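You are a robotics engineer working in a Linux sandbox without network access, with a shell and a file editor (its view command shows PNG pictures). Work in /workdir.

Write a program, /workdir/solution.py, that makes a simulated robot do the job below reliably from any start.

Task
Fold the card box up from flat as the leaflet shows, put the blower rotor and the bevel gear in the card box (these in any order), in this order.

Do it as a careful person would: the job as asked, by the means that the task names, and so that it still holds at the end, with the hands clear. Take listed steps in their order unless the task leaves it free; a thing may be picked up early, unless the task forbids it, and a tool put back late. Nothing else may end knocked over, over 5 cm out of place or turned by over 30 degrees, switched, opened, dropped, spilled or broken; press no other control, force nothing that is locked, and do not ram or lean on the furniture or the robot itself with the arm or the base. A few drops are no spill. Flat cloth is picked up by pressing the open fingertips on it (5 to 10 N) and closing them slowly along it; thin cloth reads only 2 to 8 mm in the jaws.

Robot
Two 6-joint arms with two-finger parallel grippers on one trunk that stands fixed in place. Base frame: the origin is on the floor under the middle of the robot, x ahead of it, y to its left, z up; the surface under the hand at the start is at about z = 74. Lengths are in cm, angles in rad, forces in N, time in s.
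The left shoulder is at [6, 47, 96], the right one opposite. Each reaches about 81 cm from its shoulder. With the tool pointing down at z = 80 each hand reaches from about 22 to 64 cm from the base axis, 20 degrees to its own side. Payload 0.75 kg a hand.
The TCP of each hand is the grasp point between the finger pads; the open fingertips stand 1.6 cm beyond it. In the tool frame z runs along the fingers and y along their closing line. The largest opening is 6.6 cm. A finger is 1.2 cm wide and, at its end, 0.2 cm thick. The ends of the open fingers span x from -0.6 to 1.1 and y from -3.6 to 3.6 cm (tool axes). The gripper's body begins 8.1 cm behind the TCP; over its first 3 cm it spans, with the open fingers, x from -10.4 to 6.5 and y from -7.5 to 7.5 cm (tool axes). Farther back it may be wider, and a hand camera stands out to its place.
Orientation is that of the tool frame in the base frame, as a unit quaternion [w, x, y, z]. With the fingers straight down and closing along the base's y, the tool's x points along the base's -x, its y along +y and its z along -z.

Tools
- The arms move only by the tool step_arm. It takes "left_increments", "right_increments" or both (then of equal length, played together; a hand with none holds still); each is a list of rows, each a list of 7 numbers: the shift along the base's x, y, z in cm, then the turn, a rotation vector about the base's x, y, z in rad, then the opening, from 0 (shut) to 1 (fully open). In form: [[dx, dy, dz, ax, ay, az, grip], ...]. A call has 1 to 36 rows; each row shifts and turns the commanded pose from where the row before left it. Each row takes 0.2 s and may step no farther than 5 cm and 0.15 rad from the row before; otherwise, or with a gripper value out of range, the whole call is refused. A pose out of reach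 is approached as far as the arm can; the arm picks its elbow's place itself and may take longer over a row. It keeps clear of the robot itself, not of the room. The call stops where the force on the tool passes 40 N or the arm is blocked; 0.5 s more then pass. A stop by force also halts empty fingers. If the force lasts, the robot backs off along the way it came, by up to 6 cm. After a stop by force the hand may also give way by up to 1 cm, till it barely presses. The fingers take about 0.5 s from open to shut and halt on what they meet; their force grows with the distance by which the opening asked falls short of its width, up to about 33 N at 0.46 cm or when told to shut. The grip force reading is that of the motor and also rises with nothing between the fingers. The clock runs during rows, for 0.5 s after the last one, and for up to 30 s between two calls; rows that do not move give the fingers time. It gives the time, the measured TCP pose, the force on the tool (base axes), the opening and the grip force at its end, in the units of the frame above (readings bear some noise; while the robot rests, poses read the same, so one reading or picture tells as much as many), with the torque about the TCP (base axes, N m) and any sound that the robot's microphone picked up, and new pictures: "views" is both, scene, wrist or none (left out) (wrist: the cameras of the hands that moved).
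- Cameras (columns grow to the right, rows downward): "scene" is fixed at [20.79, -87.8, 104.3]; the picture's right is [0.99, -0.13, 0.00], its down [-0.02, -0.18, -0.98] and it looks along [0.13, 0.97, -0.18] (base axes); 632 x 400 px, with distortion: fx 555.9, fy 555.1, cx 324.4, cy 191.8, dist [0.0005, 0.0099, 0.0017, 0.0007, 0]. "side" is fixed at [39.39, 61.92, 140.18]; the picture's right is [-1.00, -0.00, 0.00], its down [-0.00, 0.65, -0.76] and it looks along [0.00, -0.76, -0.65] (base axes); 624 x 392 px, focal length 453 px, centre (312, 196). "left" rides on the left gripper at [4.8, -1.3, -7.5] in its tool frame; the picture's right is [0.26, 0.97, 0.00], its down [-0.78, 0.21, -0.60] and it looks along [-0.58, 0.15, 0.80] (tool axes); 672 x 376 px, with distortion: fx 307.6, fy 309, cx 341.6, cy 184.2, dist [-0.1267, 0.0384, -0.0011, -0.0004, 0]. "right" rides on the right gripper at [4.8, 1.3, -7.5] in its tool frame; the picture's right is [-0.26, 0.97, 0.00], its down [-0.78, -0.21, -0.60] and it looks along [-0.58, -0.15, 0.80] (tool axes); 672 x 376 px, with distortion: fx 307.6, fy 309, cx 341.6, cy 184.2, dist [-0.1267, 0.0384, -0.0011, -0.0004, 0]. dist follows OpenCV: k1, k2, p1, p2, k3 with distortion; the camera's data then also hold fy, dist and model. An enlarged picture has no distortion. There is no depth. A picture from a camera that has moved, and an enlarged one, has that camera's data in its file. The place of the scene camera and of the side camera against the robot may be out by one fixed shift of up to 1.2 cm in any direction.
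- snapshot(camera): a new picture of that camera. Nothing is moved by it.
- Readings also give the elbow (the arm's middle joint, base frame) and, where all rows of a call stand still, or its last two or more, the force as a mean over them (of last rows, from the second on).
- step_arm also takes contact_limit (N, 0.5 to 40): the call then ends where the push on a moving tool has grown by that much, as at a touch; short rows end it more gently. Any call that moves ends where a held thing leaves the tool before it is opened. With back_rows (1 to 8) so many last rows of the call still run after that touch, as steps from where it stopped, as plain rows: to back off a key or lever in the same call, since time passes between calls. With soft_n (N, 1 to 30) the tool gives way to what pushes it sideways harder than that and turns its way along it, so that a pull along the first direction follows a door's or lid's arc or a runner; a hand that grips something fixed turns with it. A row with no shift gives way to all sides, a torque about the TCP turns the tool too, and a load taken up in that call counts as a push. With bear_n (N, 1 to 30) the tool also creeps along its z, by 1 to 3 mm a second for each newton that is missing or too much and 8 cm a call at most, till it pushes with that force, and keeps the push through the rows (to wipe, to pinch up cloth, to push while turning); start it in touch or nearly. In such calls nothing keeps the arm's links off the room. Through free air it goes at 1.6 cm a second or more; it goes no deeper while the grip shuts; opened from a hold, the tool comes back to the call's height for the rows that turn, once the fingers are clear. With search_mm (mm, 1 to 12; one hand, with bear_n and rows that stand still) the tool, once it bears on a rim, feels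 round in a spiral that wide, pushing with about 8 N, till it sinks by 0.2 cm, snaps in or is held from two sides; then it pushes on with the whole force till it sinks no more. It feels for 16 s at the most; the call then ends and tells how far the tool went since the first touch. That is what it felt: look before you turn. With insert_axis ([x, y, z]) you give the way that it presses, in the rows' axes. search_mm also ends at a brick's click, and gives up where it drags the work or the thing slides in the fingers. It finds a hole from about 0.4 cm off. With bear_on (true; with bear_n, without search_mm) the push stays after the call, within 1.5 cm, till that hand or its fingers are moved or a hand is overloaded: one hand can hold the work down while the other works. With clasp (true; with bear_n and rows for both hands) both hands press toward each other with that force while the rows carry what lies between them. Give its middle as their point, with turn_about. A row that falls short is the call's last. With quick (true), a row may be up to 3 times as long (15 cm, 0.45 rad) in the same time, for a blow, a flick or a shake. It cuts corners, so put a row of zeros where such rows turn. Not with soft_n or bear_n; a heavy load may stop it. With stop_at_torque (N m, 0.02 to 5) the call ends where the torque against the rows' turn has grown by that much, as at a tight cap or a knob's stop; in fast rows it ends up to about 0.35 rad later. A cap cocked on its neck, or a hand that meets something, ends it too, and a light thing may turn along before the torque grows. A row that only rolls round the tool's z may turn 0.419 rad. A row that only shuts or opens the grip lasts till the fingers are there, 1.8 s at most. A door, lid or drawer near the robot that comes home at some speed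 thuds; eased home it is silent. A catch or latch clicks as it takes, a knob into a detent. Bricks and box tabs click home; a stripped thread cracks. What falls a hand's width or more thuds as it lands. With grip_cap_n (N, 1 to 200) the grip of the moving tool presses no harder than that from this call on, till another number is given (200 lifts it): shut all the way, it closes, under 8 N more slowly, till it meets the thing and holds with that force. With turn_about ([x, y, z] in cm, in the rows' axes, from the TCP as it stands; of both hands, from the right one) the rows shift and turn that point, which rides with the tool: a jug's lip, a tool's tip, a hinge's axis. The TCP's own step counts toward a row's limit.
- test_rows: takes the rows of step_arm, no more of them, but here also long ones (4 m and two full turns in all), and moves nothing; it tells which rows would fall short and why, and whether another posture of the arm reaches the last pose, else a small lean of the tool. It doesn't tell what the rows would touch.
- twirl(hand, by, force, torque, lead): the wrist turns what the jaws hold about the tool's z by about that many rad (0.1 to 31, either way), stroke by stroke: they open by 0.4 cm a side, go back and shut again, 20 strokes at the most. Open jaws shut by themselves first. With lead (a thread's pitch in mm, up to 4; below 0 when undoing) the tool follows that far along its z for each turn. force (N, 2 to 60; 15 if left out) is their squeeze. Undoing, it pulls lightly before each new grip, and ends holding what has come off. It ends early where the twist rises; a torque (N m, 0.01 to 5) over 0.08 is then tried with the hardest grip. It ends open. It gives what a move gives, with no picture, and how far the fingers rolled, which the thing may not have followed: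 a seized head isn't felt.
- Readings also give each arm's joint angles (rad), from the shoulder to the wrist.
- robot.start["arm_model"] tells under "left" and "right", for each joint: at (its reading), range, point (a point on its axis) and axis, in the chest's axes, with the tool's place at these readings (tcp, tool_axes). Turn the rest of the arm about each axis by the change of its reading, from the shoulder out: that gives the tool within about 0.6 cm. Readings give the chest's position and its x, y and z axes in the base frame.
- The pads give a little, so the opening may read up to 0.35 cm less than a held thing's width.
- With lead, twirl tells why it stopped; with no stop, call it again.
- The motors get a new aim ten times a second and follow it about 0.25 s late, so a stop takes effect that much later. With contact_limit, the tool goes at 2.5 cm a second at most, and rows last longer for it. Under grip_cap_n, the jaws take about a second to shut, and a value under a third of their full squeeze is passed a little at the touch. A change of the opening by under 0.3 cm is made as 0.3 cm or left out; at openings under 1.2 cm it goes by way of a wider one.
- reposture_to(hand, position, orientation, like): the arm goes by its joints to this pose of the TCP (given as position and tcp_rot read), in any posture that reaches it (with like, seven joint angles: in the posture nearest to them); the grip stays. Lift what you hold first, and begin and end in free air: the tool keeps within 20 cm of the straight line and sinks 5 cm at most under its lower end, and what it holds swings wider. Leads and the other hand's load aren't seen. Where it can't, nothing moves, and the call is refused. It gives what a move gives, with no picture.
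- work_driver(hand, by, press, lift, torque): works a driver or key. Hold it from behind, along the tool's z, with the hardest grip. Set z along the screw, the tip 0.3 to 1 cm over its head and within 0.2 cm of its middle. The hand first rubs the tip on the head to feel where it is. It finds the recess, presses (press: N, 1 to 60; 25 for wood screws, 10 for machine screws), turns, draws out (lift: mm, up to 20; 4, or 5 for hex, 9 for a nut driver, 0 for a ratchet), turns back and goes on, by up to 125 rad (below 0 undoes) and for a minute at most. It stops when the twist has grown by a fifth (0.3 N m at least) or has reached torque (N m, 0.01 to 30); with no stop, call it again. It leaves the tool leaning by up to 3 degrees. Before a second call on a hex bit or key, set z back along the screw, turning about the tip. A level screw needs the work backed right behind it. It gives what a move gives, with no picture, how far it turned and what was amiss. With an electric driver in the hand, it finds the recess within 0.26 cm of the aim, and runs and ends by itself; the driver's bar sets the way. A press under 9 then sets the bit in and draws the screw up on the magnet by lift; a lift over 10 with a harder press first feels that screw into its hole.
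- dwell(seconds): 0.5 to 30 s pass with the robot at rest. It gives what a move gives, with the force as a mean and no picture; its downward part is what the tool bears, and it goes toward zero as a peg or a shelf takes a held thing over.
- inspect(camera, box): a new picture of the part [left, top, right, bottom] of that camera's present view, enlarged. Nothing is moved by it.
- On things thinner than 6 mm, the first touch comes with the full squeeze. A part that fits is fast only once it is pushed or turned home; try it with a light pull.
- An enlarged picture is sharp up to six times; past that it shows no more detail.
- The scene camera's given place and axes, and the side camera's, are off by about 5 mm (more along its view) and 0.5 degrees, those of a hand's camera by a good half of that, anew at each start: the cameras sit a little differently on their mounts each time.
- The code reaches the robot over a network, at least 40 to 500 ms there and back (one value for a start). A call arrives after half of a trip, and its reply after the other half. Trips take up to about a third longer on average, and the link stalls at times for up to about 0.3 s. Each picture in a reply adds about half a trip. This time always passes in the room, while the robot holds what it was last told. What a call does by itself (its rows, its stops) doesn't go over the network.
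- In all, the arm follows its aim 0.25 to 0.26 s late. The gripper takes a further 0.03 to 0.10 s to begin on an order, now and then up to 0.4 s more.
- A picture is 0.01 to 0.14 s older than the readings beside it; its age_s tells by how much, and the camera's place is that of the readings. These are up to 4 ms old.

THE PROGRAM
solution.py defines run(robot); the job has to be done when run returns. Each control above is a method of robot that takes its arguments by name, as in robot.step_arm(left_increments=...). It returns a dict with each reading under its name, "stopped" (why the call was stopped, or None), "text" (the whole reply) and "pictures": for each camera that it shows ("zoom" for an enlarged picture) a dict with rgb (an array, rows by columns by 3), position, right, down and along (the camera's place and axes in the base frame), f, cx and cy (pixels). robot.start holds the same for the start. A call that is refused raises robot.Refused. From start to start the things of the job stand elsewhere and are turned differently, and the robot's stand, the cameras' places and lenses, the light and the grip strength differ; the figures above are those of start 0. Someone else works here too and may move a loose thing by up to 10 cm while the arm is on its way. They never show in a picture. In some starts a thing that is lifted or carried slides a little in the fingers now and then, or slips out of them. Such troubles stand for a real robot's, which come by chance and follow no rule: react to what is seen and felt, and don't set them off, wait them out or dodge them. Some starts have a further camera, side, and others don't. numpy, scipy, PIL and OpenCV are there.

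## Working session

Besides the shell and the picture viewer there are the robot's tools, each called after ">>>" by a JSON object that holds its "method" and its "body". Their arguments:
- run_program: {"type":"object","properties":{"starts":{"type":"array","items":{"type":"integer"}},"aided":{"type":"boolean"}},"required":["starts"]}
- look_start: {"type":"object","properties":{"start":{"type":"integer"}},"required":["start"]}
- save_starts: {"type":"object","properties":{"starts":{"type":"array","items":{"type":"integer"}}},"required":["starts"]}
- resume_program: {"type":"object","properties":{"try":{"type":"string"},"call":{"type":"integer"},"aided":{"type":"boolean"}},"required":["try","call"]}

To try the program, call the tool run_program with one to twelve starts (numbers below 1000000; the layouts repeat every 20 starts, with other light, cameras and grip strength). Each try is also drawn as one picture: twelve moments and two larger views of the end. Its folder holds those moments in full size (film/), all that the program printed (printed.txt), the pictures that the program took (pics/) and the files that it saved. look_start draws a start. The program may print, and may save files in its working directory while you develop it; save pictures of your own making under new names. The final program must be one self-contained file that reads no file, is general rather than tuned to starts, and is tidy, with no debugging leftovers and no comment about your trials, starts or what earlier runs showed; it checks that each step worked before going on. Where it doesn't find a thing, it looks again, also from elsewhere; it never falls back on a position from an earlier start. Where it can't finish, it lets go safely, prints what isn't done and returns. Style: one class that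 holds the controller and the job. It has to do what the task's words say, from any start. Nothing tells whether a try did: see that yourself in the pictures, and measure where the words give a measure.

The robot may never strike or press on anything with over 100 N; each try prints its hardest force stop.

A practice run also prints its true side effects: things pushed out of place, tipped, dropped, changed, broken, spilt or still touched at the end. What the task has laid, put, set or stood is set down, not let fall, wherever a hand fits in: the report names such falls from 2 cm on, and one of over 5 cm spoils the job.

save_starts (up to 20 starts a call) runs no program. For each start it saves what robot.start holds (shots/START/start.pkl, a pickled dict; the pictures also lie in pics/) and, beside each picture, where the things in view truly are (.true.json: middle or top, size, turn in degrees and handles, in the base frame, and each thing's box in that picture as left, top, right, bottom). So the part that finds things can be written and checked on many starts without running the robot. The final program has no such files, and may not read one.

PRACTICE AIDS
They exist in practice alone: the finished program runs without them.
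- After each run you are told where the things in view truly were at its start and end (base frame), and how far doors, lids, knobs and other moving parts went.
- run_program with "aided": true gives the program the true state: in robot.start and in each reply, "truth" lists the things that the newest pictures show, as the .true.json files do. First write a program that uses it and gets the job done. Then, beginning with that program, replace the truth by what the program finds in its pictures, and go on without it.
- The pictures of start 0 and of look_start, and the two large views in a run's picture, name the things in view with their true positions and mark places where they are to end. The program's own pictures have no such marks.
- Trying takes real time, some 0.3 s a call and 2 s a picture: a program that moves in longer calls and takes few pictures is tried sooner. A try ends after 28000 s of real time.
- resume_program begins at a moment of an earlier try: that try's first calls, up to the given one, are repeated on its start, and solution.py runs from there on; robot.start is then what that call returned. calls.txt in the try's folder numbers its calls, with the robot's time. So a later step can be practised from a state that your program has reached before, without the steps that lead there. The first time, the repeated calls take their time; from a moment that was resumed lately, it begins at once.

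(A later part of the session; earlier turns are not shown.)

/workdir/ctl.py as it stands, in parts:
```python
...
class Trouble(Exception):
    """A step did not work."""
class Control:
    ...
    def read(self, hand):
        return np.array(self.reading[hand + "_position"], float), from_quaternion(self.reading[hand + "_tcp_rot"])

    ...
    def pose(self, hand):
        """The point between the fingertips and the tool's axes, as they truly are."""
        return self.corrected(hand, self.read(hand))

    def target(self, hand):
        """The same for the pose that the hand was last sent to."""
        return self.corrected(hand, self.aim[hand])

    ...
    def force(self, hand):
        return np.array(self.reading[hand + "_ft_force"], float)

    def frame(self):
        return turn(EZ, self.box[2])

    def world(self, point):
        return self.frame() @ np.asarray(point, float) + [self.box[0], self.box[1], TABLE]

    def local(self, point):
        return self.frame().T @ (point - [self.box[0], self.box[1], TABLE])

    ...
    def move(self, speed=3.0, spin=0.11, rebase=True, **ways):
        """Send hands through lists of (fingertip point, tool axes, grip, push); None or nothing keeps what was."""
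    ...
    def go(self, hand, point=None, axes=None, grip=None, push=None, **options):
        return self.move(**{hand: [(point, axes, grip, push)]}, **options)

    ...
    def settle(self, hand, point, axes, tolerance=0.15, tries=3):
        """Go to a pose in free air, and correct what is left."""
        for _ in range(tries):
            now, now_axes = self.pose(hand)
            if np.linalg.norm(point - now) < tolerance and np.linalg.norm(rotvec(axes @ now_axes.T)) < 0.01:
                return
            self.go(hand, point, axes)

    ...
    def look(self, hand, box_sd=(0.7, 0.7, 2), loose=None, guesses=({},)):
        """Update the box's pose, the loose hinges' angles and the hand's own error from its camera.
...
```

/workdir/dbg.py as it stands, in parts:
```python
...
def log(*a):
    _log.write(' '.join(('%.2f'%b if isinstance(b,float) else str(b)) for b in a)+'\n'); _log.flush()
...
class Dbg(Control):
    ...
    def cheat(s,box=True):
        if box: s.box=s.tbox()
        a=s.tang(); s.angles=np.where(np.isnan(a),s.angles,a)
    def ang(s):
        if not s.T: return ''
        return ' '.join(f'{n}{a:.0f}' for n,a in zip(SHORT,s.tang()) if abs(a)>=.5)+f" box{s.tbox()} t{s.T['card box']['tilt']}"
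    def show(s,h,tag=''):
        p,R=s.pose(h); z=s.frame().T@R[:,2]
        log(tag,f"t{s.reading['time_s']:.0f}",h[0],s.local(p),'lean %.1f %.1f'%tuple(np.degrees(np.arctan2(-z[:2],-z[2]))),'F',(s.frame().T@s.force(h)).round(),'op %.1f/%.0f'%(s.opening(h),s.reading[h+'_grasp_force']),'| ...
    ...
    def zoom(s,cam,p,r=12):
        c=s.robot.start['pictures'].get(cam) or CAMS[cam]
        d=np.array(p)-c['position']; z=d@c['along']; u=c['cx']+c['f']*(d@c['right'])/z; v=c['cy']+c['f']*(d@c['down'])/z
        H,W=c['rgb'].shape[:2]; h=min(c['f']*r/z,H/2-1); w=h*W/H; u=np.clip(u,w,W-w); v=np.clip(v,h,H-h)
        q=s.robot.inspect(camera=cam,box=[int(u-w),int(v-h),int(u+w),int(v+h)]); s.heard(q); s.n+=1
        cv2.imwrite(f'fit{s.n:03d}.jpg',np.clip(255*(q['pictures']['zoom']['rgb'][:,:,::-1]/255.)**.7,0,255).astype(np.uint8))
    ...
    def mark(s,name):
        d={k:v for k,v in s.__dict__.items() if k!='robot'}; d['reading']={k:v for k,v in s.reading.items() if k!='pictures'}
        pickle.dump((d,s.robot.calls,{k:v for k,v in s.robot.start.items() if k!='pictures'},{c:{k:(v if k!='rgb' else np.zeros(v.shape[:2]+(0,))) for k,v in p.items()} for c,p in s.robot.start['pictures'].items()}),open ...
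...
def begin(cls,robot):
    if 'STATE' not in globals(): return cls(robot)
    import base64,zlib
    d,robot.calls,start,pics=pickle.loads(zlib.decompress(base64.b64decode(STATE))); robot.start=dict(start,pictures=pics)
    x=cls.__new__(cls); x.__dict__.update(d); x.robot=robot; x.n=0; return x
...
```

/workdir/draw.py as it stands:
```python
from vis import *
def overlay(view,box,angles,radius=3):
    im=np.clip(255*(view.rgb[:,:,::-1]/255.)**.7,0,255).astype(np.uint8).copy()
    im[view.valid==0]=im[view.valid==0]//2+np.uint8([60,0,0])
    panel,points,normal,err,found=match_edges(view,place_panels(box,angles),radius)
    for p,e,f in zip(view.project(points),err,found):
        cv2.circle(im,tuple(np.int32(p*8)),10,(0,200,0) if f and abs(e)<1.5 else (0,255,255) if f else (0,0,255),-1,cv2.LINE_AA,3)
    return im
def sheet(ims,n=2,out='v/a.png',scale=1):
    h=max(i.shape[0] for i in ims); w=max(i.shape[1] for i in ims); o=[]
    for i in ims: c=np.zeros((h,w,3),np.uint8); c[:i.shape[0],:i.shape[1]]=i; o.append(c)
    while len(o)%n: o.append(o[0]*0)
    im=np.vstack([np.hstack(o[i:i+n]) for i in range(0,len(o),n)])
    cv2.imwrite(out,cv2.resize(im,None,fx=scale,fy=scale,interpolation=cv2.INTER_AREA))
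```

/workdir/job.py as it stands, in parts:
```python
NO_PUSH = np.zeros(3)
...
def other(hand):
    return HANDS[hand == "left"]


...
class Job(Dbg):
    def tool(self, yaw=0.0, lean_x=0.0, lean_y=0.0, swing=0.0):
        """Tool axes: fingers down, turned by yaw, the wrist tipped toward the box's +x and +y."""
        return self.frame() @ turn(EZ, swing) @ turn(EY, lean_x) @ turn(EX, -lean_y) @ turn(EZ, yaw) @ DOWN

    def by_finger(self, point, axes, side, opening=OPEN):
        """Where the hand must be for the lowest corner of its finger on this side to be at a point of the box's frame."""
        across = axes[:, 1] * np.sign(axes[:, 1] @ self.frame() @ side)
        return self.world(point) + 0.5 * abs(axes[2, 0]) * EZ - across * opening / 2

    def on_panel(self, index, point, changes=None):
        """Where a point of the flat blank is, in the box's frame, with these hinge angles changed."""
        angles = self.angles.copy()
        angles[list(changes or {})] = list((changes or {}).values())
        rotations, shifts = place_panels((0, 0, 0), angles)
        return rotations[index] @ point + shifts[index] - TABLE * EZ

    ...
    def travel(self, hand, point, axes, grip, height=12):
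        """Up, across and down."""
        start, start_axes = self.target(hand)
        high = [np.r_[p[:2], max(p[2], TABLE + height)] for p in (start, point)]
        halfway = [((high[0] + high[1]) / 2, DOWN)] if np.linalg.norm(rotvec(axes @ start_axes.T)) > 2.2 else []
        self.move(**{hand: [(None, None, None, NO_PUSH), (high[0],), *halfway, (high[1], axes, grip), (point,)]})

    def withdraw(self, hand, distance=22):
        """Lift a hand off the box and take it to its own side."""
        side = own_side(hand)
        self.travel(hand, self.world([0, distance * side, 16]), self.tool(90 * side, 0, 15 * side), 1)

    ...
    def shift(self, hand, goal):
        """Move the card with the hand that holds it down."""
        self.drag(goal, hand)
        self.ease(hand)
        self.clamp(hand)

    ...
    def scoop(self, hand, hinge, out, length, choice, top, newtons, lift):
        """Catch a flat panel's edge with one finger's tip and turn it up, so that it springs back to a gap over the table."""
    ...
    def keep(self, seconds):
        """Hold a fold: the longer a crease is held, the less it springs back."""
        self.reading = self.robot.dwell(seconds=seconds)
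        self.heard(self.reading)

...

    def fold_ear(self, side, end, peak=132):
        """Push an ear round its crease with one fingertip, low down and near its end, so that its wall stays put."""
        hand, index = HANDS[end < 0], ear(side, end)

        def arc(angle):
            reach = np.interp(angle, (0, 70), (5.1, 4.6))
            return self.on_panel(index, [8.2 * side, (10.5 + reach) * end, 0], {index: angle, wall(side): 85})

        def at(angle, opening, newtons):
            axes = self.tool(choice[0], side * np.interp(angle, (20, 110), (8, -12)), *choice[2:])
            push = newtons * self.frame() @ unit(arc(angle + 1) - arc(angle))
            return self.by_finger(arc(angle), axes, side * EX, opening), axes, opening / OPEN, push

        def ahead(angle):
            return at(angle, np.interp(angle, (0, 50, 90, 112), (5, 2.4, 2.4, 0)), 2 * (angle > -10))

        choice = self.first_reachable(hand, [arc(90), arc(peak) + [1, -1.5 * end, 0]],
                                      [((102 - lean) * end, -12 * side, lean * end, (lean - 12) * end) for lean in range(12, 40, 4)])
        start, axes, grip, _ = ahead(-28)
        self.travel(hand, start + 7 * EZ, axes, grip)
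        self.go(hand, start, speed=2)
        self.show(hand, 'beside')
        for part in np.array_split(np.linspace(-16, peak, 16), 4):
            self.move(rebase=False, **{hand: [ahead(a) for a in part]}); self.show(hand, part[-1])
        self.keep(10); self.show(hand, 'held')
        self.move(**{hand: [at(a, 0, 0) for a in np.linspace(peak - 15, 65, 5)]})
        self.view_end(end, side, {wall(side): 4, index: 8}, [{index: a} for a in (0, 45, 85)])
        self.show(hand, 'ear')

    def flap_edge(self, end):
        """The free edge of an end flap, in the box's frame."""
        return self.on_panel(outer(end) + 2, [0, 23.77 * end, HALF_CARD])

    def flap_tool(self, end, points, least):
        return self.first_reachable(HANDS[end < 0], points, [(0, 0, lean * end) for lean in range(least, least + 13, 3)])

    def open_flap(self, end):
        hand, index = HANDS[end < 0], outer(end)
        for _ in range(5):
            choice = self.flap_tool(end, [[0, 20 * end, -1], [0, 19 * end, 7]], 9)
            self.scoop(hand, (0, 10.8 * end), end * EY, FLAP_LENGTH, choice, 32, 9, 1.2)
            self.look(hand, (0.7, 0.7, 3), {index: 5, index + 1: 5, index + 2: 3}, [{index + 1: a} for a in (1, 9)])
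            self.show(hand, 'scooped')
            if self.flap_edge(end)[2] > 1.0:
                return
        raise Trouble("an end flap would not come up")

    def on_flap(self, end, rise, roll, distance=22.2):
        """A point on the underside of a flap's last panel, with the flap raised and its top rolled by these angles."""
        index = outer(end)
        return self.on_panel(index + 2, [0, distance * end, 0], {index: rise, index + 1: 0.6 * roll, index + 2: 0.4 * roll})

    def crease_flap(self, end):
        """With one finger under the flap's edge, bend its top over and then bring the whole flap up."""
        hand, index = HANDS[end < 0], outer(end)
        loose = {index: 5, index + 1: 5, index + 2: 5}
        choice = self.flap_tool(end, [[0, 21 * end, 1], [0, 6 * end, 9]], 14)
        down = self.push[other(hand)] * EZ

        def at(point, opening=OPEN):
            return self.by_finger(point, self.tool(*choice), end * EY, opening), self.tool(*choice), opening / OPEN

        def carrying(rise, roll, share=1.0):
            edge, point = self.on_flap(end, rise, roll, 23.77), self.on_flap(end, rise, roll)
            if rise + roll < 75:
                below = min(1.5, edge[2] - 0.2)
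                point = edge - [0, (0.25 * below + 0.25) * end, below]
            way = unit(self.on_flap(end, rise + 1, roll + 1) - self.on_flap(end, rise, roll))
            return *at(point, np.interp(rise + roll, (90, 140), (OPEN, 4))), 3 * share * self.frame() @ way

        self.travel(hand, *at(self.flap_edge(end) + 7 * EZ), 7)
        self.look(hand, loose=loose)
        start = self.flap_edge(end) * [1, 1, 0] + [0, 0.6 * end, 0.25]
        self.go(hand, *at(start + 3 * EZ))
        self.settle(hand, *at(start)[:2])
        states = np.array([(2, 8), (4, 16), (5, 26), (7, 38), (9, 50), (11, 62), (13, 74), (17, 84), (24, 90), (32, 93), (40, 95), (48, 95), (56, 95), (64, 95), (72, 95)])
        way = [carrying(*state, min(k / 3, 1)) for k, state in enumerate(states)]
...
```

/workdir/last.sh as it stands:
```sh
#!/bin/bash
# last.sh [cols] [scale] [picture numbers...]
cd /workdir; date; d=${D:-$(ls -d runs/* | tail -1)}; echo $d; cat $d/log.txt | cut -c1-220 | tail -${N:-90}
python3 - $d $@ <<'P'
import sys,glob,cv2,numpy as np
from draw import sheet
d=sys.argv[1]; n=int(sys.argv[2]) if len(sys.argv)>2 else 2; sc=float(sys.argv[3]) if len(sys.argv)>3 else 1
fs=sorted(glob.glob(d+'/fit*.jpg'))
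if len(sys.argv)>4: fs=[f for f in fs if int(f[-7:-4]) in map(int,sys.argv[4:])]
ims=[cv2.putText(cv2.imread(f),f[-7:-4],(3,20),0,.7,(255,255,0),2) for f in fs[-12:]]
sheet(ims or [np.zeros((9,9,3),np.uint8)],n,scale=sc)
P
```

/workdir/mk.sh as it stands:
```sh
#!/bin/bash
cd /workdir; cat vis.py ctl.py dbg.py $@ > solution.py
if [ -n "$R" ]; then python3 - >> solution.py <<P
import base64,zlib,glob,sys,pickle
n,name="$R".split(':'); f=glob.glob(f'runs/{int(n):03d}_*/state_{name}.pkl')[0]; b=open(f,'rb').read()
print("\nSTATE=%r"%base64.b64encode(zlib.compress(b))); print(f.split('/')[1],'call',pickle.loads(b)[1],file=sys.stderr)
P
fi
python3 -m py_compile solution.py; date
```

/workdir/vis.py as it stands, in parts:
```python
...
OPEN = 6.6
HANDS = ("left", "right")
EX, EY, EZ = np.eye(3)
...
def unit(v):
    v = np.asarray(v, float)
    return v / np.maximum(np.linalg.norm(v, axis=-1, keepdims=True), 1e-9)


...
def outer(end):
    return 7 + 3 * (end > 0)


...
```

```bash
cd /workdir; N=120 ./last.sh 3 0.8 | grep -v 'miss\|axes'
```

```text
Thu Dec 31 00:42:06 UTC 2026
runs/058_start10
 look1 l 18+229/98 box [36.94 17.01  1.86] d [0.   0.   0.11] w [-3.2 -0.2  3.1] F84 B82 rf-11 lf-10 rb-8 lb-8
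beside t207 l [-6.91 14.96  2.09] lean -7.9 12.3 F [ 2. -1.  2.] op 5.0/0 | F86 B85 rf-11 lf-11 rb-8 lb-8 box[37.  16.8  2. ] t0
13.60 t208 l [-3.2  15.18  2.26] lean -9.3 12.3 F [-6.  2.  2.] op 4.3/1 | F86 B85 rf-11 lf23 rb-8 lb-8 box[37.  16.8  2. ] t0
53.07 t210 l [-1.59 13.31  2.25] lean -2.0 12.1 F [-3.  4.  2.] op 2.4/0 | F86 B85 rf-11 lf63 rb-8 lb-8 box[37.  16.8  2. ] t0
92.53 t212 l [-1.22 10.1   2.22] lean 7.9 12.4 F [-5.  4.  2.] op 2.1/0 | F85 B85 rf-11 lf106 rb-8 lb-8 box[37.  16.8  2. ] t0
132.00 t214 l [-3.59  7.26  2.27] lean 12.2 12.3 F [1. 1. 2.] op 0.0/26 | F80 B85 rf-11 lf140 rb-8 lb-8 box[37.  16.8  2. ] t0
held t224 l [-3.68  7.24  2.18] lean 12.3 12.3 F [1. 1. 2.] op 0.0/26 | F80 B85 rf-11 lf141 rb-8 lb-8 box[37.  16.7  2. ] t0
 look2 l 63+215/68 29+213/73 21+208/77 box [36.8  17.16  1.59] d [ 0.    0.   -0.02] w [-2.6 -0.1  3.1] F79 B82 rf-11 lf80 rb-8 lb-8
ear t229 l [-2.97  7.97 16.79] lean 0.1 11.5 F [-0.  1. -3.] op 6.6/0 | F80 B85 rf-11 lf84 rb-8 lb-8 box[37.  16.7  2. ] t0
 look3 l 21+166/122 box [36.86 17.01  1.85] d [ 0.    0.   -0.05] w [-2.8  0.   3.1] F78 B82 rf-11 lf82 rb-8 lb-7
beside t236 l [ 6.73 14.89  1.99] lean 7.6 12.5 F [ 1. -1.  3.] op 5.0/0 | F80 B85 rf-11 lf84 rb-8 lb-8 box[37.  16.7  2. ] t0
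13.60 t238 l [ 3.38 15.39  2.02] lean 9.2 11.6 F [ 7. -0. -3.] op 4.3/0 | F80 B85 rf-11 lf84 rb-8 lb16 box[37.  16.7  2. ] t0
53.07 t239 l [ 1.71 13.24  2.08] lean 1.4 11.9 F [ 5. -0. -3.] op 2.4/0 | F80 B84 rf-11 lf84 rb-8 lb60 box[37.  16.7  2. ] t0
92.53 t241 l [ 1.45 10.22  2.13] lean -8.5 12.2 F [ 4. -1. -3.] op 2.2/0 | F80 B83 rf-11 lf98 rb-8 lb101 box[37.  16.7  2. ] t0
132.00 t243 l [3.74 7.3  2.23] lean -12.9 12.5 F [-5.  4.  2.] op 0.0/25 | F80 B78 rf-11 lf84 rb-8 lb140 box[37.  16.7  2. ] t0
held t254 l [3.88 7.16 2.31] lean -13.0 12.6 F [-2.  2.  0.] op 0.0/25 | F80 B78 rf-11 lf84 rb-8 lb142 box[37.  16.7  2. ] t0
 look4 l 54+187/99 22+190/102 15+185/106 box [36.98 17.07  2.2 ] d [ 0.    0.   -0.15] w [-2.6 -0.1  3.1] F78 B76 rf-11 lf82 rb-8 lb79
ear t258 l [ 2.77  7.91 16.97] lean 0.0 11.4 F [-6.  3. -1.] op 6.6/0 | F80 B78 rf-11 lf84 rb-8 lb84 box[37.  16.7  2. ] t0
MARK e1 call 150
 look5 l 10+247/81 box [36.97 17.44  0.84] d [ 0.    0.   -0.01] w [-2.4 -0.5  3.1] F78 B76 rf-11 lf82 rb-8 lb79
clamp [  0.   0. -17.] t270 l [-0.3   3.07  0.24] lean 0.3 15.7 F [-2.  1. 24.] op 6.6/0 | F80 B78 rf-11 lf83 rb-8 lb84 box[37.1 17.2  2. ] t0
 look6 r 17+272/102 box [36.92 17.88  1.33] d [ 0.    0.   -0.13] w [-0.7  2.4 -2.2] F78 B75 rf-11 lf82 rb-8 lb79
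beside t277 r [ -6.81 -15.     2.08] lean -13.0 -21.9 F [ 0. -1.  2.] op 5.0/0 | F80 B78 rf-11 lf83 rb-8 lb84 box[37.1 17.2  2. ] t0
13.60 t279 r [ -3.09 -15.33   2.86] lean -13.9 -23.0 F [-5. -5.  1.] op 4.3/0 | F81 B78 rf26 lf83 rb-8 lb84 box[37.1 17.2  2. ] t0
53.07 t281 r [ -1.36 -13.15   2.87] lean -7.0 -24.4 F [-5. -6.  2.] op 2.4/0 | F82 B78 rf70 lf83 rb-8 lb84 box[37.1 17.2  2. ] t0
92.53 t283 r [-1.24 -9.75  2.94] lean 2.3 -26.2 F [-6. -7.  3.] op 2.1/0 | F81 B78 rf112 lf83 rb-8 lb84 box[37.1 17.2  2. ] t0
132.00 t284 r [-4.1  -6.72  2.71] lean 6.8 -26.8 F [-5. -9.  2.] op 0.0/23 | F78 B78 rf150 lf83 rb-8 lb84 box[37.1 17.2  2. ] t0
held t295 r [-4.13 -6.62  2.73] lean 6.9 -26.8 F [-3. -5.  2.] op 0.0/24 | F78 B78 rf150 lf83 rb-8 lb84 box[37.1 17.2  2. ] t0
 look7 r 54+289/69 24+287/76 14+288/83 box [36.91 17.84  1.59] d [ 0.    0.   -0.21] w [-1.   2.4 -2.2] F76 B75 rf83 lf82 rb-8 lb79
ear t300 r [-3.07 -7.86 17.62] lean -0.6 -24.1 F [-5. -9. -2.] op 6.6/0 | F78 B78 rf90 lf83 rb-8 lb84 box[37.1 17.2  2. ] t0
slid [32.   17.    1.59] t304 l [-0.96  2.79  0.34] lean 1.5 15.7 F [-0.  1.  8.] op 6.6/0 | F78 B78 rf90 lf83 rb-8 lb84 box[32.  16.3  4. ] t0
clamp [  0.   0. -17.] t308 l [-0.99  2.83  0.27] lean 0.6 15.9 F [-0.  1. 24.] op 6.6/0 | F78 B78 rf90 lf83 rb-8 lb84 box[32.  16.3  4. ] t0
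 look8 r 26+191/111 box [31.87 17.04  4.12] d [ 0.    0.   -0.22] w [-1.   2.2 -2.2] F76 B75 rf84 lf82 rb-7 lb79
beside t314 r [  6.69 -14.78   1.78] lean 8.3 -11.7 F [-2. -3.  2.] op 5.0/0 | F78 B78 rf90 lf83 rb-8 lb84 box[32.  16.3  4. ] t0
13.60 t316 r [  2.91 -15.19   1.82] lean 8.9 -12.4 F [ 9.  7. -4.] op 4.3/1 | F78 B81 rf90 lf83 rb30 lb84 box[32.  16.3  4. ] t0
53.07 t317 r [  1.21 -13.03   1.89] lean 1.3 -12.7 F [ 6.  6. -3.] op 2.4/0 | F78 B82 rf90 lf83 rb71 lb84 box[32.  16.3  4. ] t0
92.53 t319 r [ 0.89 -9.86  2.44] lean -8.5 -13.9 F [-4. -7.  2.] op 2.2/0 | F78 B82 rf104 lf83 rb108 lb84 box[32.  16.3  4. ] t0
132.00 t320 r [ 3.18 -7.14  2.6 ] lean -12.9 -13.8 F [-6. -9.  1.] op 0.0/23 | F78 B80 rf90 lf83 rb139 lb84 box[32.  16.3  4. ] t0
held t331 r [ 3.27 -7.1   2.57] lean -12.9 -13.8 F [-4. -6.  2.] op 0.0/23 | F78 B79 rf90 lf83 rb140 lb84 box[32.  16.3  4. ] t0
 look9 r 38+219/85 20+217/92 14+220/104 box [31.92 17.23  4.15] d [ 0.    0.   -0.15] w [-0.8  2.1 -2.2] F76 B76 rf84 lf82 rb87 lb79
ear t336 r [ 3.   -8.08 17.74] lean -0.4 -16.7 F [-2. -4. -0.] op 6.6/0 | F78 B79 rf90 lf83 rb83 lb84 box[32.  16.3  4. ] t0
MARK e2 call 185
```

```bash
cd /workdir; python3 - <<'P'
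s=open('job.py').read()
s=s.replace("def fold_ear(self, side, end, peak=132)","def fold_ear(self, side, end, peak=136)")
a=s.index("    def open_flap("); 
s=s[:a]+'''    def open_flap(self, end):
        hand, index = HANDS[end < 0], outer(end)
        for _ in range(5):
            choice = self.flap_tool(end, [[0, 20 * end, -1], [0, 17 * end, 7]], 9)
            self.scoop(hand, (0, 17.45 * end), end * EY, 6.32, choice, 56, 9, 2)
            self.look(hand, (0.7, 0.7, 3), {index: 2, index + 1: 5, index + 2: 5}, [{index + 1: a, index + 2: a} for a in (1, 7, 14)])
            self.show(hand, 'scooped')
            if self.flap_edge(end)[2] > 1.2:
                return
        raise Trouble("an end flap would not come up")

    def on_flap(self, end, rise, roll, distance=22.2):
        """A point on the underside of a flap's last panel, with the flap raised and its top rolled by these angles."""
        index = outer(end)
        return self.on_panel(index + 2, [0, distance * end, 0], {index: rise, index + 1: 0.5 * roll, index + 2: 0.5 * roll})

    def crease_flap(self, end):
        """With one finger under the flap's edge, bend its top over and then bring the whole flap up."""
        hand, index = HANDS[end < 0], outer(end)
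        loose = {index: 5, index + 1: 5, index + 2: 5}
        choice = self.flap_tool(end, [[0, 21 * end, 1], [0, 6 * end, 9]], 14)
        down = self.push[other(hand)] * EZ

        def at(point, opening=OPEN):
            return self.by_finger(point, self.tool(*choice), end * EY, opening), self.tool(*choice), opening / OPEN

        def carrying(rise, roll, share=1.0):
            edge, point = self.on_flap(end, rise, roll, 23.77), self.on_flap(end, rise, roll)
            if rise + roll < 75:
                below = min(1.5, edge[2] - 0.2)
                point = edge - [0, (0.25 * below + 0.25) * end, below]
            way = unit(self.on_flap(end, rise + 1, roll + 1) - self.on_flap(end, rise, roll))
            return *at(point, np.interp(rise + roll, (90, 140), (OPEN, 4))), 3 * share * self.frame() @ way

        self.travel(hand, *at(self.flap_edge(end) + 7 * EZ), 7)
        self.look(hand, loose=loose)
        edge, roll = self.flap_edge(end), self.angles[index:index + 3].sum()
        start = edge + [0, 0.7 * end, -min(1.5, edge[2] - 0.25)]
        self.go(hand, *at(start + 3 * EZ))
        self.settle(hand, *at(start)[:2])
        states = [(2, roll + 4), (4, roll + 14), (9, 55), (13, 70), (20, 82), (32, 90), (44, 92), (56, 92), (66, 90), (76, 88)]
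        way = [carrying(*state, min(k / 2, 1)) for k, state in enumerate(states)]
        self.fine(hand, way, [(None, None, None, down - 0.8 * step[3] * [1, 1, 0]) for step in way], 2)
        self.keep(5); self.show(hand, 'held')
        self.move(rebase=False, **{hand: [carrying(rise, roll, 0) for rise, roll in ((62, 78), (50, 64), (38, 50), (30, 42))], other(hand): [(None, None, None, down)]})
        self.show(hand, 'eased')
        self.move(**{hand: [(self.target(hand)[0] + self.frame() @ [0, end, 0], None, 1), (self.world([0, 15 * end, 14]),)]})
        self.look(hand, (1, 1, 3), loose, [{index: a, index + 1: b, index + 2: b} for a, b in ((0, 10), (3, 25), (45, 23))])
        self.show(hand, 'creased')

    def fine(self, hand, way, back, n=1):
        for k in range(0, len(way), n):
            self.move(rebase=False, **{hand: way[k:k+n], other(hand): back[k:k+n]}); d = self.frame().T @ (self.pose(hand)[0] - self.target(hand)[0])
            log('   miss', d, (self.frame().T @ self.force(hand)).round(), self.local(self.pose(hand)[0]), self.ang())

    def roll_flap(self, end):
        """Push the flap over the ears with the inner finger, then pinch the doubled wall till its tabs click."""
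        hand, index = HANDS[end < 0], outer(end)
        choice = self.flap_tool(end, [[0, 8 * end, 7], [0, 9 * end, 2]], 3)

        def at(point, opening):
            axes = self.tool(*choice)
            return self.by_finger(point, axes, -end * EY, opening), axes, opening / OPEN

        def face(rise, roll):
            return self.on_flap(end, rise, roll, 22.0)

        def way(states):
            steps = []
            for rise, roll in states:
                opening = OPEN if roll < 105 else np.interp(roll, (105, 170), (12.5, 11.3)) - face(rise, roll)[1] * end
                steps.append((*at(face(rise, roll), min(opening, OPEN)), 4 * self.frame() @ unit(face(rise, roll + 1) - face(rise, roll))))
            return steps

        self.travel(hand, self.world([0, 15 * end, 14]), self.tool(*choice), 1)
        self.look(hand, (1, 1, 3), {index: 4, index + 1: 4, index + 2: 3})
        self.go(hand, *at(self.flap_edge(end) + [0, 1.8 * end, 3], OPEN))
        self.go(hand, *at(self.flap_edge(end) + [0, 1.8 * end, -1.6], OPEN))
        for states in (((50, 55), (60, 66)), ((70, 78), (78, 88)), ((83, 96), (86, 104)), ((87, 114), (87, 124)), ((87, 134), (87, 144)), ((88, 154), (88, 164))):
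            self.move(speed=1.0, rebase=False, **{hand: way(states)}); self.show(hand, 'roll %s' % (states[-1],)); log('     miss',self.frame().T@(self.pose(hand)[0]-self.target(hand)[0]))
            if states[-1][1] > 100: self.zoom('side', self.world([0, 10 * end, 4]), 12)
        self.mark('roll%d' % end)
        self.go(hand, self.world([0, 10.3 * end, 2.2]), self.tool(*choice), 1.6 / OPEN, NO_PUSH, rebase=False); self.show(hand, 'pinch')
        self.go(hand, self.world([0, 10.45 * end, 2.2]), None, 0, rebase=False, grip_cap_n=20); self.show(hand, 'shut')
        self.keep(2); self.show(hand, 'shut')
        self.zoom('side', self.world([0, 10 * end, 4]), 12)
        self.move(**{hand: [(None, None, 0.7), (), (self.world([0, 9.5 * end, 10]),), (None, None, 1)]}, grip_cap_n=200); self.show(hand, 'off')
        self.zoom('side', self.world([0, 10 * end, 4]), 12)
'''
open('job.py','w').write(s)
P
cat > e30.py <<'E'
def run_(robot):
    x=begin(Job,robot); CY=17; x.cheat(False)
    x.open_flap(-1); x.mark('f0'); x.crease_flap(-1); x.mark('f1')
    x.withdraw('right',32); x.shift('left',[32,11,0]); x.mark('f2')
    x.roll_flap(-1); x.mark('r1')
E
R=58:e2 ./mk.sh job.py e30.py
```

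```text
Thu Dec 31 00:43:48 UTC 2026058_start10 call 185
```

>>> {"method": "resume_program", "body": {"try": "058_start10", "call": 185, "aided": true}}

```text
start 10: the program ran to its end; ended at 433 s after 72 calls; force stops 1, the hardest at 40 N; side effects: om rotor is still touched; om box is still touched; picture: runs/059_start10/film.png
truly, at the start (base frame, cm): card box middle [35.0, 14.2, 74.1], turned -90.0 degrees; blower rotor middle [31.6, -16.5, 75.7], turned -112.0 degrees; card box inside top [35.4, 14.2, 74.3], turned -90.0 degrees; bevel gear middle [39.0, -19.6, 75.6], turned -112.0 degrees; card box left back ear middle [44.8, 27.6, 74.1], turned to 0.0 degrees (shut 90.0, open 0.0); card box left outer wall middle [35.1, 28.2, 74.1], turned to 0.0 degrees (shut 90.0, open 0.0); card box left wall top middle [35.1, 31.7, 74.1], turned to 0.0 degrees (shut 90.0, open 0.0); card box back wall middle [44.9, 14.2, 74.1], turned to 0.0 degrees (shut 90.0, open 0.0); card box left inner wall middle [35.1, 35.1, 74.1], turned to 0.0 degrees (shut 90.0, open 0.0); card box right inner wall middle [35.0, -6.7, 74.1], turned to 0.0 degrees (shut 90.0, open 0.0); order tray middle [35.3, -18.0, 74.6], turned -112.0 degrees; card box right wall top middle [35.0, -3.3, 74.1], turned to 0.0 degrees (shut 90.0, open 0.0); card box right outer wall middle [35.0, 0.2, 74.1], turned to 0.0 degrees (shut 90.0, open 0.0); card box left front ear middle [25.4, 27.7, 74.1], turned to 0.0 degrees (shut 90.0, open 0.0); card box right front ear middle [25.3, 0.7, 74.1], turned to 0.0 degrees (shut 90.0, open 0.0); card box right back ear middle [44.7, 0.7, 74.1], turned to 0.0 degrees (shut 90.0, open 0.0)
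truly, at the end (base frame, cm): card box middle [32.1, 19.9, 74.1], turned -87.0 degrees; blower rotor middle [32.5, -15.7, 75.7], turned -112.0 degrees; card box inside top [32.5, 19.9, 74.3], turned -87.0 degrees; bevel gear middle [39.0, -19.5, 75.6], turned -112.0 degrees; order tray middle [35.3, -18.0, 74.6], turned -112.0 degrees; card box right front ear middle [28.3, 9.0, 77.7], turned to 87.9 degrees (shut 90.0, open 0.0); card box right back ear middle [37.0, 9.3, 77.7], turned to 82.8 degrees (shut 90.0, open 0.0); card box right outer wall middle [32.9, 5.9, 74.2], turned to 0.2 degrees (shut 90.0, open 0.0); card box right wall top middle [33.1, 2.4, 74.2], turned to -0.1 degrees (shut 90.0, open 0.0); card box front wall middle [24.7, 19.4, 77.2], turned to 77.7 degrees (shut 90.0, open 0.0); card box back wall middle [39.3, 20.3, 77.3], turned to 79.2 degrees (shut 90.0, open 0.0); card box right inner wall middle [33.3, -1.0, 74.2], turned to -0.3 degrees (shut 90.0, open 0.0); card box left front ear middle [27.0, 30.4, 77.7], turned to 83.0 degrees (shut 90.0, open 0.0); card box left back ear middle [35.7, 30.9, 77.7], turned to 83.9 degrees (shut 90.0, open 0.0); card box left outer wall middle [31.2, 33.9, 74.2], turned to 0.1 degrees (shut 90.0, open 0.0); card box left wall top middle [31.0, 37.3, 74.2], turned to 0.0 degrees (shut 90.0, open 0.0)
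truly, parts that move: card box left back ear turns from 90 (shut) to 0 (open) degrees: 0 at the start, -8 to 142.1 on the way, 83.9 at the end; card box left outer wall turns from 90 (shut) to 0 (open) degrees: 0 at the start, 0 to 0.1 on the way, 0.1 at the end; card box left wall top turns from 90 (shut) to 0 (open) degrees: 0 at the start, 0 to 0 on the way, 0 at the end; card box back wall turns from 90 (shut) to 0 (open) degrees: 0 at the start, 0 to 84.9 on the way, 79.2 at the end; card box left inner wall turns from 90 (shut) to 0 (open) degrees: 0 at the start, 0 to 0 on the way, -0 at the end; card box right inner wall turns from 90 (shut) to 0 (open) degrees: 0 at the start, -0.4 to 0 on the way, -0.3 at the end; card box right wall top turns from 90 (shut) to 0 (open) degrees: 0 at the start, -0.2 to 0.4 on the way, -0.1 at the end; card box right outer wall turns from 90 (shut) to 0 (open) degrees: 0 at the start, 0 to 0.5 on the way, 0.2 at the end
```

```bash
cd /workdir; N=120 ./last.sh 3 0.8 | grep -v 'axes'
```

```text
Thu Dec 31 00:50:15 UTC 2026
runs/059_start10
 look1 r 13+146/28 box [31.87 16.73  4.26] d [ 0.    0.   -0.08] w [-0.7  2.1 -2.2] F78 B79 rf90 lf83 rb83 lb84
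   miss [-0.11 -0.43 -0.04] [ 0. -9. 10.] [ -0.11 -20.94   0.33] F78 B79 rf90 lf83 rb83 lb84 box[32.  16.3  4. ] t0
   miss [-0.08 -0.4  -0.04] [ -0. -10.  10.] [ -0.08 -20.91   0.33] F78 B79 rf90 lf83 rb83 lb84 box[32.  16.3  4. ] t0
   miss [-0.14 -0.13 -0.06] [ -9. -23.  13.] [ -0.14 -20.64   0.31] F78 B79 rf90 lf83 rb83 lb84 box[32.  16.3  4. ] t0
   miss [-0.11 -0.11 -0.05] [ -7. -21.  16.] [ -0.11 -20.62   0.32] F78 B79 rf90 lf83 rb83 lb84 box[32.  16.3  4. ] t0
   miss [-0.11 -0.11 -0.05] [-10. -25.  15.] [ -0.11 -20.62   0.32] F78 B79 rf90 lf83 rb83 lb84 box[32.  16.3  4. ] t0
   miss [-0.1  -0.11 -0.04] [-10. -27.  14.] [ -0.1  -20.62   0.33] F78 B79 rf90 lf83 rb83 lb84 box[32.  16.3  4. ] t0
   miss [-0.09 -0.11 -0.23] [ -6. -21.   6.] [ -0.09 -20.62   0.36] F78 B79 rf90 lf83 rb83 lb84 box[32.  16.3  4. ] t0
   miss [-0.02 -0.21 -0.52] [ 0.  1. -2.] [ -0.02 -20.7    0.4 ] F78 B79 rf90 lf83 rb83 lb84 Ro0 box[32.2 16.7  5. ] t0
   miss [-0.11 -0.34 -0.86] [ 3.  2. -4.] [ -0.11 -20.78   0.5 ] F78 B79 rf90 lf83 rb83 lb84 Ro0 box[32.2 16.7  5. ] t0
   miss [-0.05 -0.36 -0.9 ] [ 3.  3. -4.] [ -0.05 -20.68   1.  ] F78 B79 rf90 lf83 rb83 lb84 Ro0 box[32.2 16.7  5. ] t0
   miss [-0.24 -0.67 -1.19] [ 1.  1. -3.] [ -0.24 -20.8    1.34] F78 B79 rf90 lf83 rb83 lb84 Ro0 box[32.2 16.6  5. ] t0
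   miss [-0.21 -1.12 -1.44] [ 2.  0. -3.] [ -0.21 -20.99   1.7 ] F78 B79 rf90 lf83 rb83 lb84 Ro0 box[32.2 16.6  5. ] t0
   miss [-0.27 -1.45 -1.58] [ 1. -0. -2.] [ -0.27 -21.     2.14] F78 B79 rf90 lf83 rb83 lb84 Ro0 box[32.2 16.6  5. ] t0
   miss [-0.09 -1.71 -1.53] [ 0. -1. -3.] [ -0.09 -20.89   2.73] F78 B79 rf90 lf83 rb83 lb84 Ro0 box[32.1 16.7  5. ] t0
   miss [ 0.02 -1.91 -1.51] [-2. -4. -1.] [  0.02 -20.65   3.25] F78 B79 rf90 lf83 rb83 lb84 Ro0 box[32.1 16.7  5. ] t0
   miss [ 0.09 -2.24 -1.76] [-5. -5.  1.] [  0.09 -20.5    3.45] F78 B79 rf90 lf83 rb83 lb84 box[32.2 16.7  5. ] t0
   miss [ 0.2  -2.54 -1.86] [-4. -5.  2.] [  0.2  -20.26   3.75] F78 B79 rf90 lf83 rb83 lb84 box[32.1 16.8  5. ] t0
up t362 r [  0.2  -20.26   3.75] lean 2.2 -6.0 F [-4. -5.  2.] op 6.6/0 | F78 B79 rf90 lf83 rb83 lb84 box[32.1 16.8  5. ] t0
 look2 r 21+100/13 20+101/11 24+102/7 box [31.83 17.04  4.94] d [ 0.    0.   -0.04] w [-0.7  2.1 -2.3] F78 B79 rf90 lf83 rb83 lb84 Rt1 Ri1
scooped t364 r [  0.51 -26.26   5.39] lean 2.5 -4.4 F [ 5.  5. -3.] op 6.6/0 | F78 B79 rf90 lf83 rb83 lb84 box[32.1 16.9  5. ] t0
 look3 r 15+140/28 box [31.9  17.13  4.72] d [ 0.    0.   -0.03] w [-0.9  2.1 -2.3] F78 B79 rf90 lf83 rb83 lb84 Rt1 Ri1
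   miss [ 0.01 -0.53 -0.02] [ 0. -8. 10.] [  0.01 -21.04   0.4 ] F78 B79 rf90 lf83 rb83 lb84 box[32.1 17.   5. ] t0
   miss [ 0.03 -0.52 -0.03] [ -0. -11.  11.] [  0.03 -21.03   0.39] F78 B79 rf90 lf83 rb83 lb84 box[32.1 16.9  5. ] t0
   miss [-0.8   1.55  0.08] [-3. -9.  7.] [ -0.8  -18.96   0.5 ] F78 B79 rf89 lf83 rb83 lb84 box[31.9 18.4  4. ] t0
   miss [-1.24  2.63  0.19] [-2. -4.  1.] [ -1.24 -17.88   0.61] F78 B79 rf89 lf83 rb83 lb84 box[31.7 19.5  3. ] t0
   miss [-1.07  3.05  0.29] [2. 3. 0.] [ -1.07 -17.46   0.71] F78 B79 rf89 lf83 rb83 lb84 box[31.8 20.   3. ] t0
   miss [-1.06  3.12  0.3 ] [ 3.  4. -1.] [ -1.06 -17.39   0.71] F78 B79 rf89 lf83 rb83 lb84 box[31.8 20.1  3. ] t0
   miss [-1.03  3.21  0.51] [ 1.  1. -3.] [ -1.03 -17.3    1.15] F78 B79 rf89 lf83 rb83 lb84 box[31.8 20.1  3. ] t0
   miss [-0.95  3.44  1.  ] [ 3.  4. -3.] [ -0.95 -17.04   1.97] F78 B79 rf89 lf83 rb83 lb84 box[31.8 20.1  3. ] t0
   miss [-1.03  3.35  0.9 ] [ 1.  2. -3.] [ -1.03 -17.08   2.31] F78 B79 rf89 lf83 rb83 lb84 box[31.8 20.1  3. ] t0
   miss [-0.98  3.27  0.9 ] [ 3.  3. -3.] [ -0.98 -17.05   2.85] F78 B79 rf89 lf83 rb83 lb84 box[31.8 20.1  3. ] t0
   miss [-1.21  3.01  0.53] [ 1. -0. -4.] [ -1.21 -17.12   3.11] F78 B79 rf89 lf83 rb83 lb84 box[31.8 20.1  3. ] t0
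   miss [-1.26  2.65  0.33] [ 0.  1. -4.] [ -1.26 -17.22   3.52] F78 B79 rf89 lf83 rb83 lb84 box[31.8 20.1  3. ] t0
   miss [-1.22  2.17  0.2 ] [ 1.  0. -4.] [ -1.22 -17.38   3.97] F78 B79 rf89 lf83 rb83 lb84 box[31.8 20.1  3. ] t0
   miss [-1.12  2.01  0.22] [ 0. -1. -3.] [ -1.12 -17.16   4.53] F78 B79 rf89 lf83 rb83 lb84 box[31.8 20.1  3. ] t0
   miss [-1.04  1.77  0.09] [-1. -3. -0.] [ -1.04 -16.97   4.9 ] F78 B79 rf89 lf83 rb83 lb84 box[31.8 20.1  3. ] t0
   miss [-0.98  1.46  0.08] [-4. -6.  1.] [ -0.98 -16.79   5.34] F78 B79 rf89 lf83 rb83 lb84 box[31.8 20.1  3. ] t0
   miss [-0.81  1.21  0.01] [-5. -7.  1.] [ -0.81 -16.52   5.67] F78 B79 rf89 lf83 rb83 lb84 box[31.8 20.1  3. ] t0
up t388 r [ -0.81 -16.52   5.67] lean -0.5 -10.6 F [-5. -7.  1.] op 6.6/0 | F78 B79 rf89 lf83 rb83 lb84 box[31.8 20.1  3. ] t0
 look4 r 367+201/6 356+199/6 48+192/7 box [31.44 18.32  2.3 ] d [0.   0.   0.01] w [-0.9  2.  -2.3] F78 B79 rf90 lf83 rb83 lb84 Ro1 Rt19 Ri19
scooped t390 r [  1.07 -23.42   7.15] lean 0.5 -8.8 F [ 3.  6. -2.] op 6.6/0 | F78 B79 rf89 lf83 rb83 lb84 box[31.7 20.2  3. ] t0
MARK f0 call 234
 look5 r 38+173/18 box [31.82 18.8   2.24] d [ 0.    0.   -0.01] w [-1.2  2.2 -2.2] F78 B79 rf90 lf83 rb83 lb84 Ro2 Rt22 Ri22
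   miss [-0.21  0.61  0.31] [-5. -5.  1.] [ -0.21 -16.06   5.84] F78 B79 rf89 lf83 rb83 lb84 box[31.7 20.2  3. ] t0
   miss [-0.21  1.07  0.67] [-3. -6.  1.] [ -0.21 -13.82   7.9 ] F78 B79 rf89 lf83 rb83 lb84 box[31.7 20.3  3. ] t0
   miss [-0.52  1.2   0.54] [-5. -9.  1.] [ -0.52 -10.5    9.12] F78 B79 rf89 lf83 rb83 lb84 box[31.7 20.3  3. ] t0
   miss [-0.6   0.94  0.31] [ -5. -10.  -0.] [-0.6  -7.65  9.31] F78 B79 rf89 lf83 rb83 lb84 box[31.7 20.3  3. ] t0
   miss [-0.47  0.38  0.19] [-2. -6.  2.] [-0.47 -5.46  8.9 ] F78 B79 rf89 lf83 rb83 lb84 box[31.7 20.3  3. ] t0
held t407 r [-0.46 -5.37  9.02] lean -0.1 -15.3 F [-1. -3.  1.] op 4.0/0 | F78 B79 rf89 lf83 rb83 lb84 box[31.7 20.3  3. ] t0
eased t409 r [  0.08 -15.26   8.48] lean 0.4 -14.0 F [ 5.  8. -3.] op 6.6/0 | F78 B79 rf89 lf83 rb83 lb84 box[31.7 20.3  3. ] t0
 look6 r 30+132/28 64+164/20 393+142/4 box [31.91 20.52  2.09] d [0.   0.   0.08] w [-1.6  2.2 -2.2] F78 B79 rf90 lf83 rb83 lb84 Ro-2 Rt8 Ri9
creased t410 r [ -0.07 -17.01  13.98] lean 0.2 -13.5 F [ 1.  1. -3.] op 6.6/0 | F78 B79 rf89 lf83 rb83 lb84 box[31.7 20.3  3. ] t0
MARK f1 call 247
slid [32.   11.    2.09] t419 l [-0.54 -0.03  0.69] lean 0.3 15.7 F [-3.  2.  2.] op 6.6/0 | F78 B79 rf88 lf83 rb83 lb84 box[31.7 20.3  3. ] t0
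clamp [  0.   0. -17.] t424 l [-0.22  0.97  0.25] lean 0.5 15.2 F [-8. 10. 25.] op 6.5/0 | F78 B79 rf88 lf83 rb83 lb84 box[32. 20.  3.] t0
MARK f2 call 253
 look7 r 1327+229/12 box [32.52  7.48  1.61] d [ 0.    0.   -0.02] w [-1.   2.3 -2.1] F78 B79 rf90 lf83 rb83 lb84 Rt9 Ri9
  # ['stopped in row 2 (right hand): the force on the tool passed its limit at 40 N (the readings are from after the stop); the commanded pose is now the measured one']
cent call last):
  File "solution.py", line 611, in run
    try: run_(Counted(robot))
         ~~~~^^^^^^^^^^^^^^^^
  File "solution.py", line 979, in run_
    x.roll_flap(-1); x.mark('r1')
    ~~~~~~~~~~~^^^^
  File "solution.py", line 964, in roll_flap
    self.go(hand, *at(self.flap_edge(end) + [0, 1.8 * end, -1.6], OPEN))
    ~~~~~~~^^^^^^^^^^^^^^^^^^^^^^^^^^^^^^^^^^^^^^^^^^^^^^^^^^^^^^^^^^^^^
  File "solution.py", line 505, in go
           ~~~~~~~~~^^^^^^^^^^^^^^^^^^^^^^^^^^^^^^^^^^^^^^^^^^^^^^^^^^
  File "solution.py", line 487, in move
    raise Trouble("a move was stopped")
<run_path>.Trouble: a move was stopped
```

View /workdir/v/a.png

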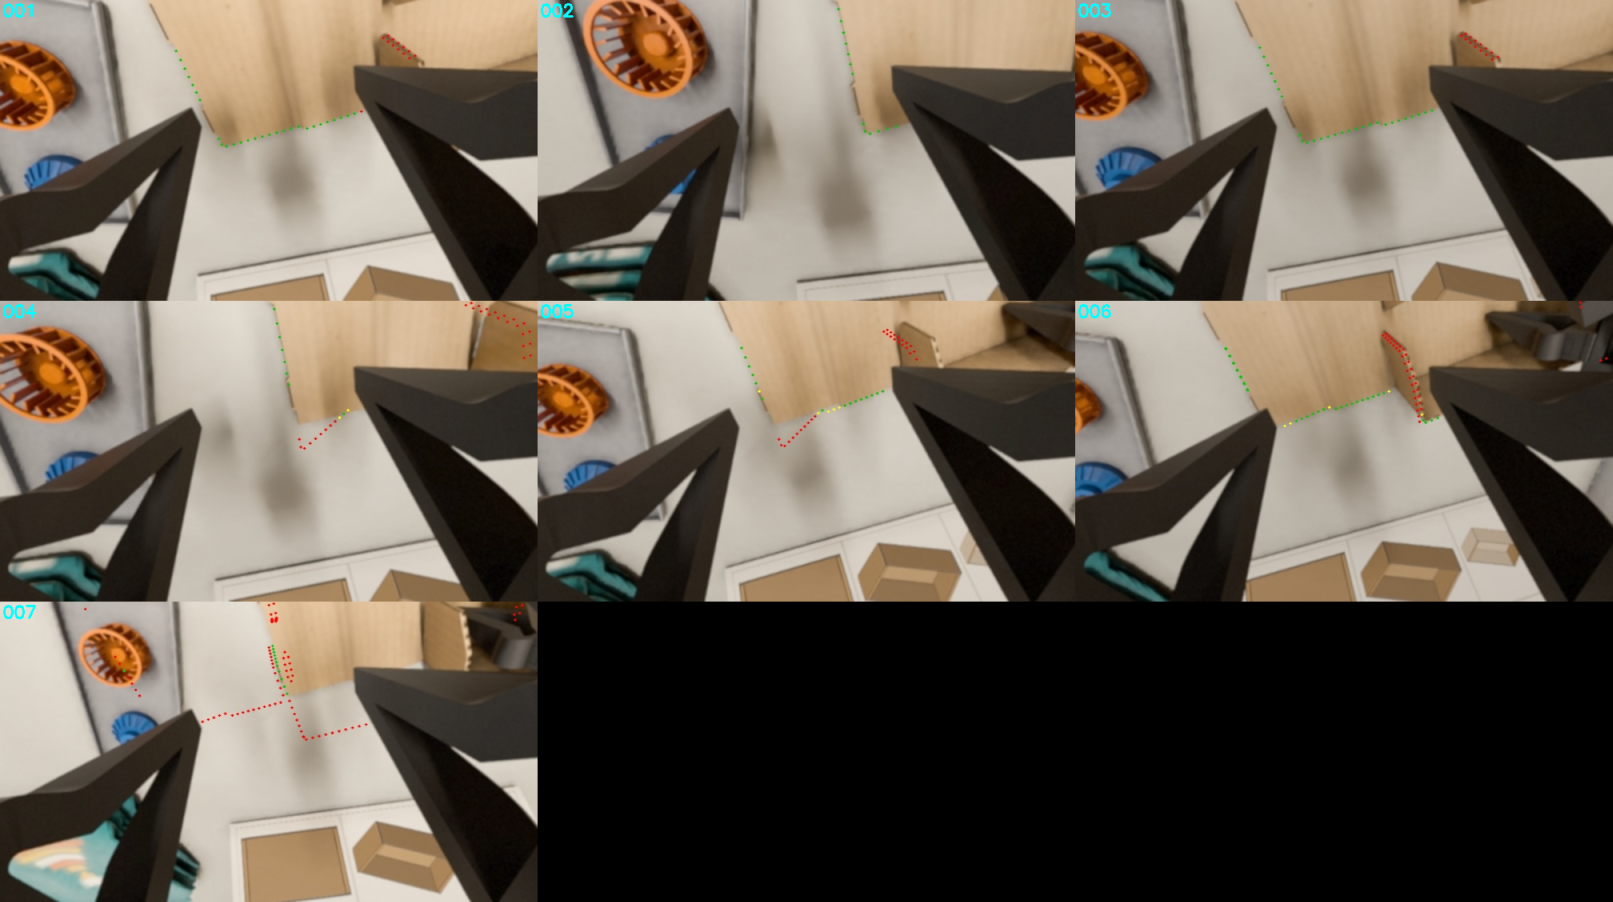

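```bash
cd /workdir; ls runs/059_start10 | head -30; sed -n 186,212p runs/059_start10/calls.txt | cut -c1-330; cat runs/059_start10/printed.txt | head; cat e13.py | head -40
```

```text
calls.txt
film
film.png
fit001.jpg
fit002.jpg
fit003.jpg
fit004.jpg
fit005.jpg
fit006.jpg
fit007.jpg
log.txt
look001.pkl
look002.pkl
look003.pkl
look004.pkl
look005.pkl
look006.pkl
look007.pkl
pics
printed.txt
solution.py
state_f0.pkl
state_f1.pkl
state_f2.pkl
186 340.4 s step_arm
187 340.7 s snapshot
188 342.1 s step_arm
189 343.2 s step_arm
190 344.6 s step_arm
191 345.5 s step_arm
192 346.5 s step_arm
193 347.5 s step_arm
194 348.5 s step_arm
195 349.5 s step_arm
196 350.4 s step_arm
197 351.4 s step_arm
198 352.9 s step_arm
199 353.9 s step_arm
200 354.9 s step_arm
201 355.9 s step_arm
202 356.9 s step_arm
203 357.9 s step_arm
204 358.9 s step_arm
205 359.8 s step_arm
206 360.8 s step_arm
207 361.9 s step_arm
208 363.5 s step_arm
209 363.7 s snapshot
210 366.2 s step_arm
211 366.5 s snapshot
212 367.9 s step_arm
def run_(robot):
    self=x=Job(robot); x.cheat(); hand='left'; W=x.world
    for s,cap,N,lean,arc in ((1,7,20,2.8,(1.5,4,8,12)),(1,5,20,2.8,(1.5,4,8,12)),(1,7,26,2.8,(6,12)),(1,10,26,2.8,(1.5,4,8,12)),(1,7,14,2.8,(1.5,4,8,12)),(1,7,22,2.8,(1.5,4,8,13,19,25,31))):
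        log('==',s,cap,N,lean,arc)
        out,hinge,length=s*EX,np.array([6.65*s,0,.15]),6.25
        axis = self.frame() @ np.cross(out, EZ)
        axes = turn(axis, -lean) @ self.tool(90)
        spot = hinge + out * (length + 0.2 - OPEN / 2)
        self.go(hand, self.world(spot + 2.5 * EZ), axes, 1)
        self.look(hand, (0.7, 0.7, 2))
        self.settle(hand, self.world(spot + 0.6 * EZ), axes, 0.1)
        self.move(**{hand: [(self.world(spot), axes), (None, None, None, -N * EZ)]})
        self.show(hand, 'down')
        point, axes = self.target(hand)
        opening = OPEN
        for step in range(4):
            opening -= 0.35
            self.go(hand, point, axes, opening / OPEN, grip_cap_n=cap, rebase=False)
            self.show(hand, step)
            if self.opening(hand) > opening + 0.12:
                break
            axes = turn(axis, 0.3) @ axes
        pivot, grip = self.world(hinge), (self.opening(hand) - 0.6) / OPEN
        x.move(rebase=False,left=[(pivot + turn(axis, a) @ (point - pivot), turn(axis, a) @ axes, grip) for a in arc]); x.show(hand,'up')
        x.reading=robot.dwell(seconds=1.5); x.heard(x.reading); x.show(hand,'wait')
        self.move(**{hand: [(None, None, 1, np.zeros(3)), (None, None, 1), (self.target(hand)[0] + 2 * EZ , None, 1)]}, grip_cap_n=200); x.cheat()
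```

```bash
cd /workdir; cat > e31.py <<'E'
class J(Job):
    def heard(s,r):
        Job.heard(s,r)
        if 196<=s.robot.calls<=199: log('CALL',s.robot.calls,{k:v for k,v in r.items() if k not in('text','pictures','truth')}.keys()); [log('   |',l[:400]) for l in r['text'].split('\n')]
        if s.robot.calls>200: raise Trouble('enough')
def run_(robot):
    x=begin(J,robot); CY=17; x.cheat(False)
    x.open_flap(-1)
E
R=58:e2 ./mk.sh job.py e31.py
```

```text
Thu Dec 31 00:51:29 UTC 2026058_start10 call 185
```

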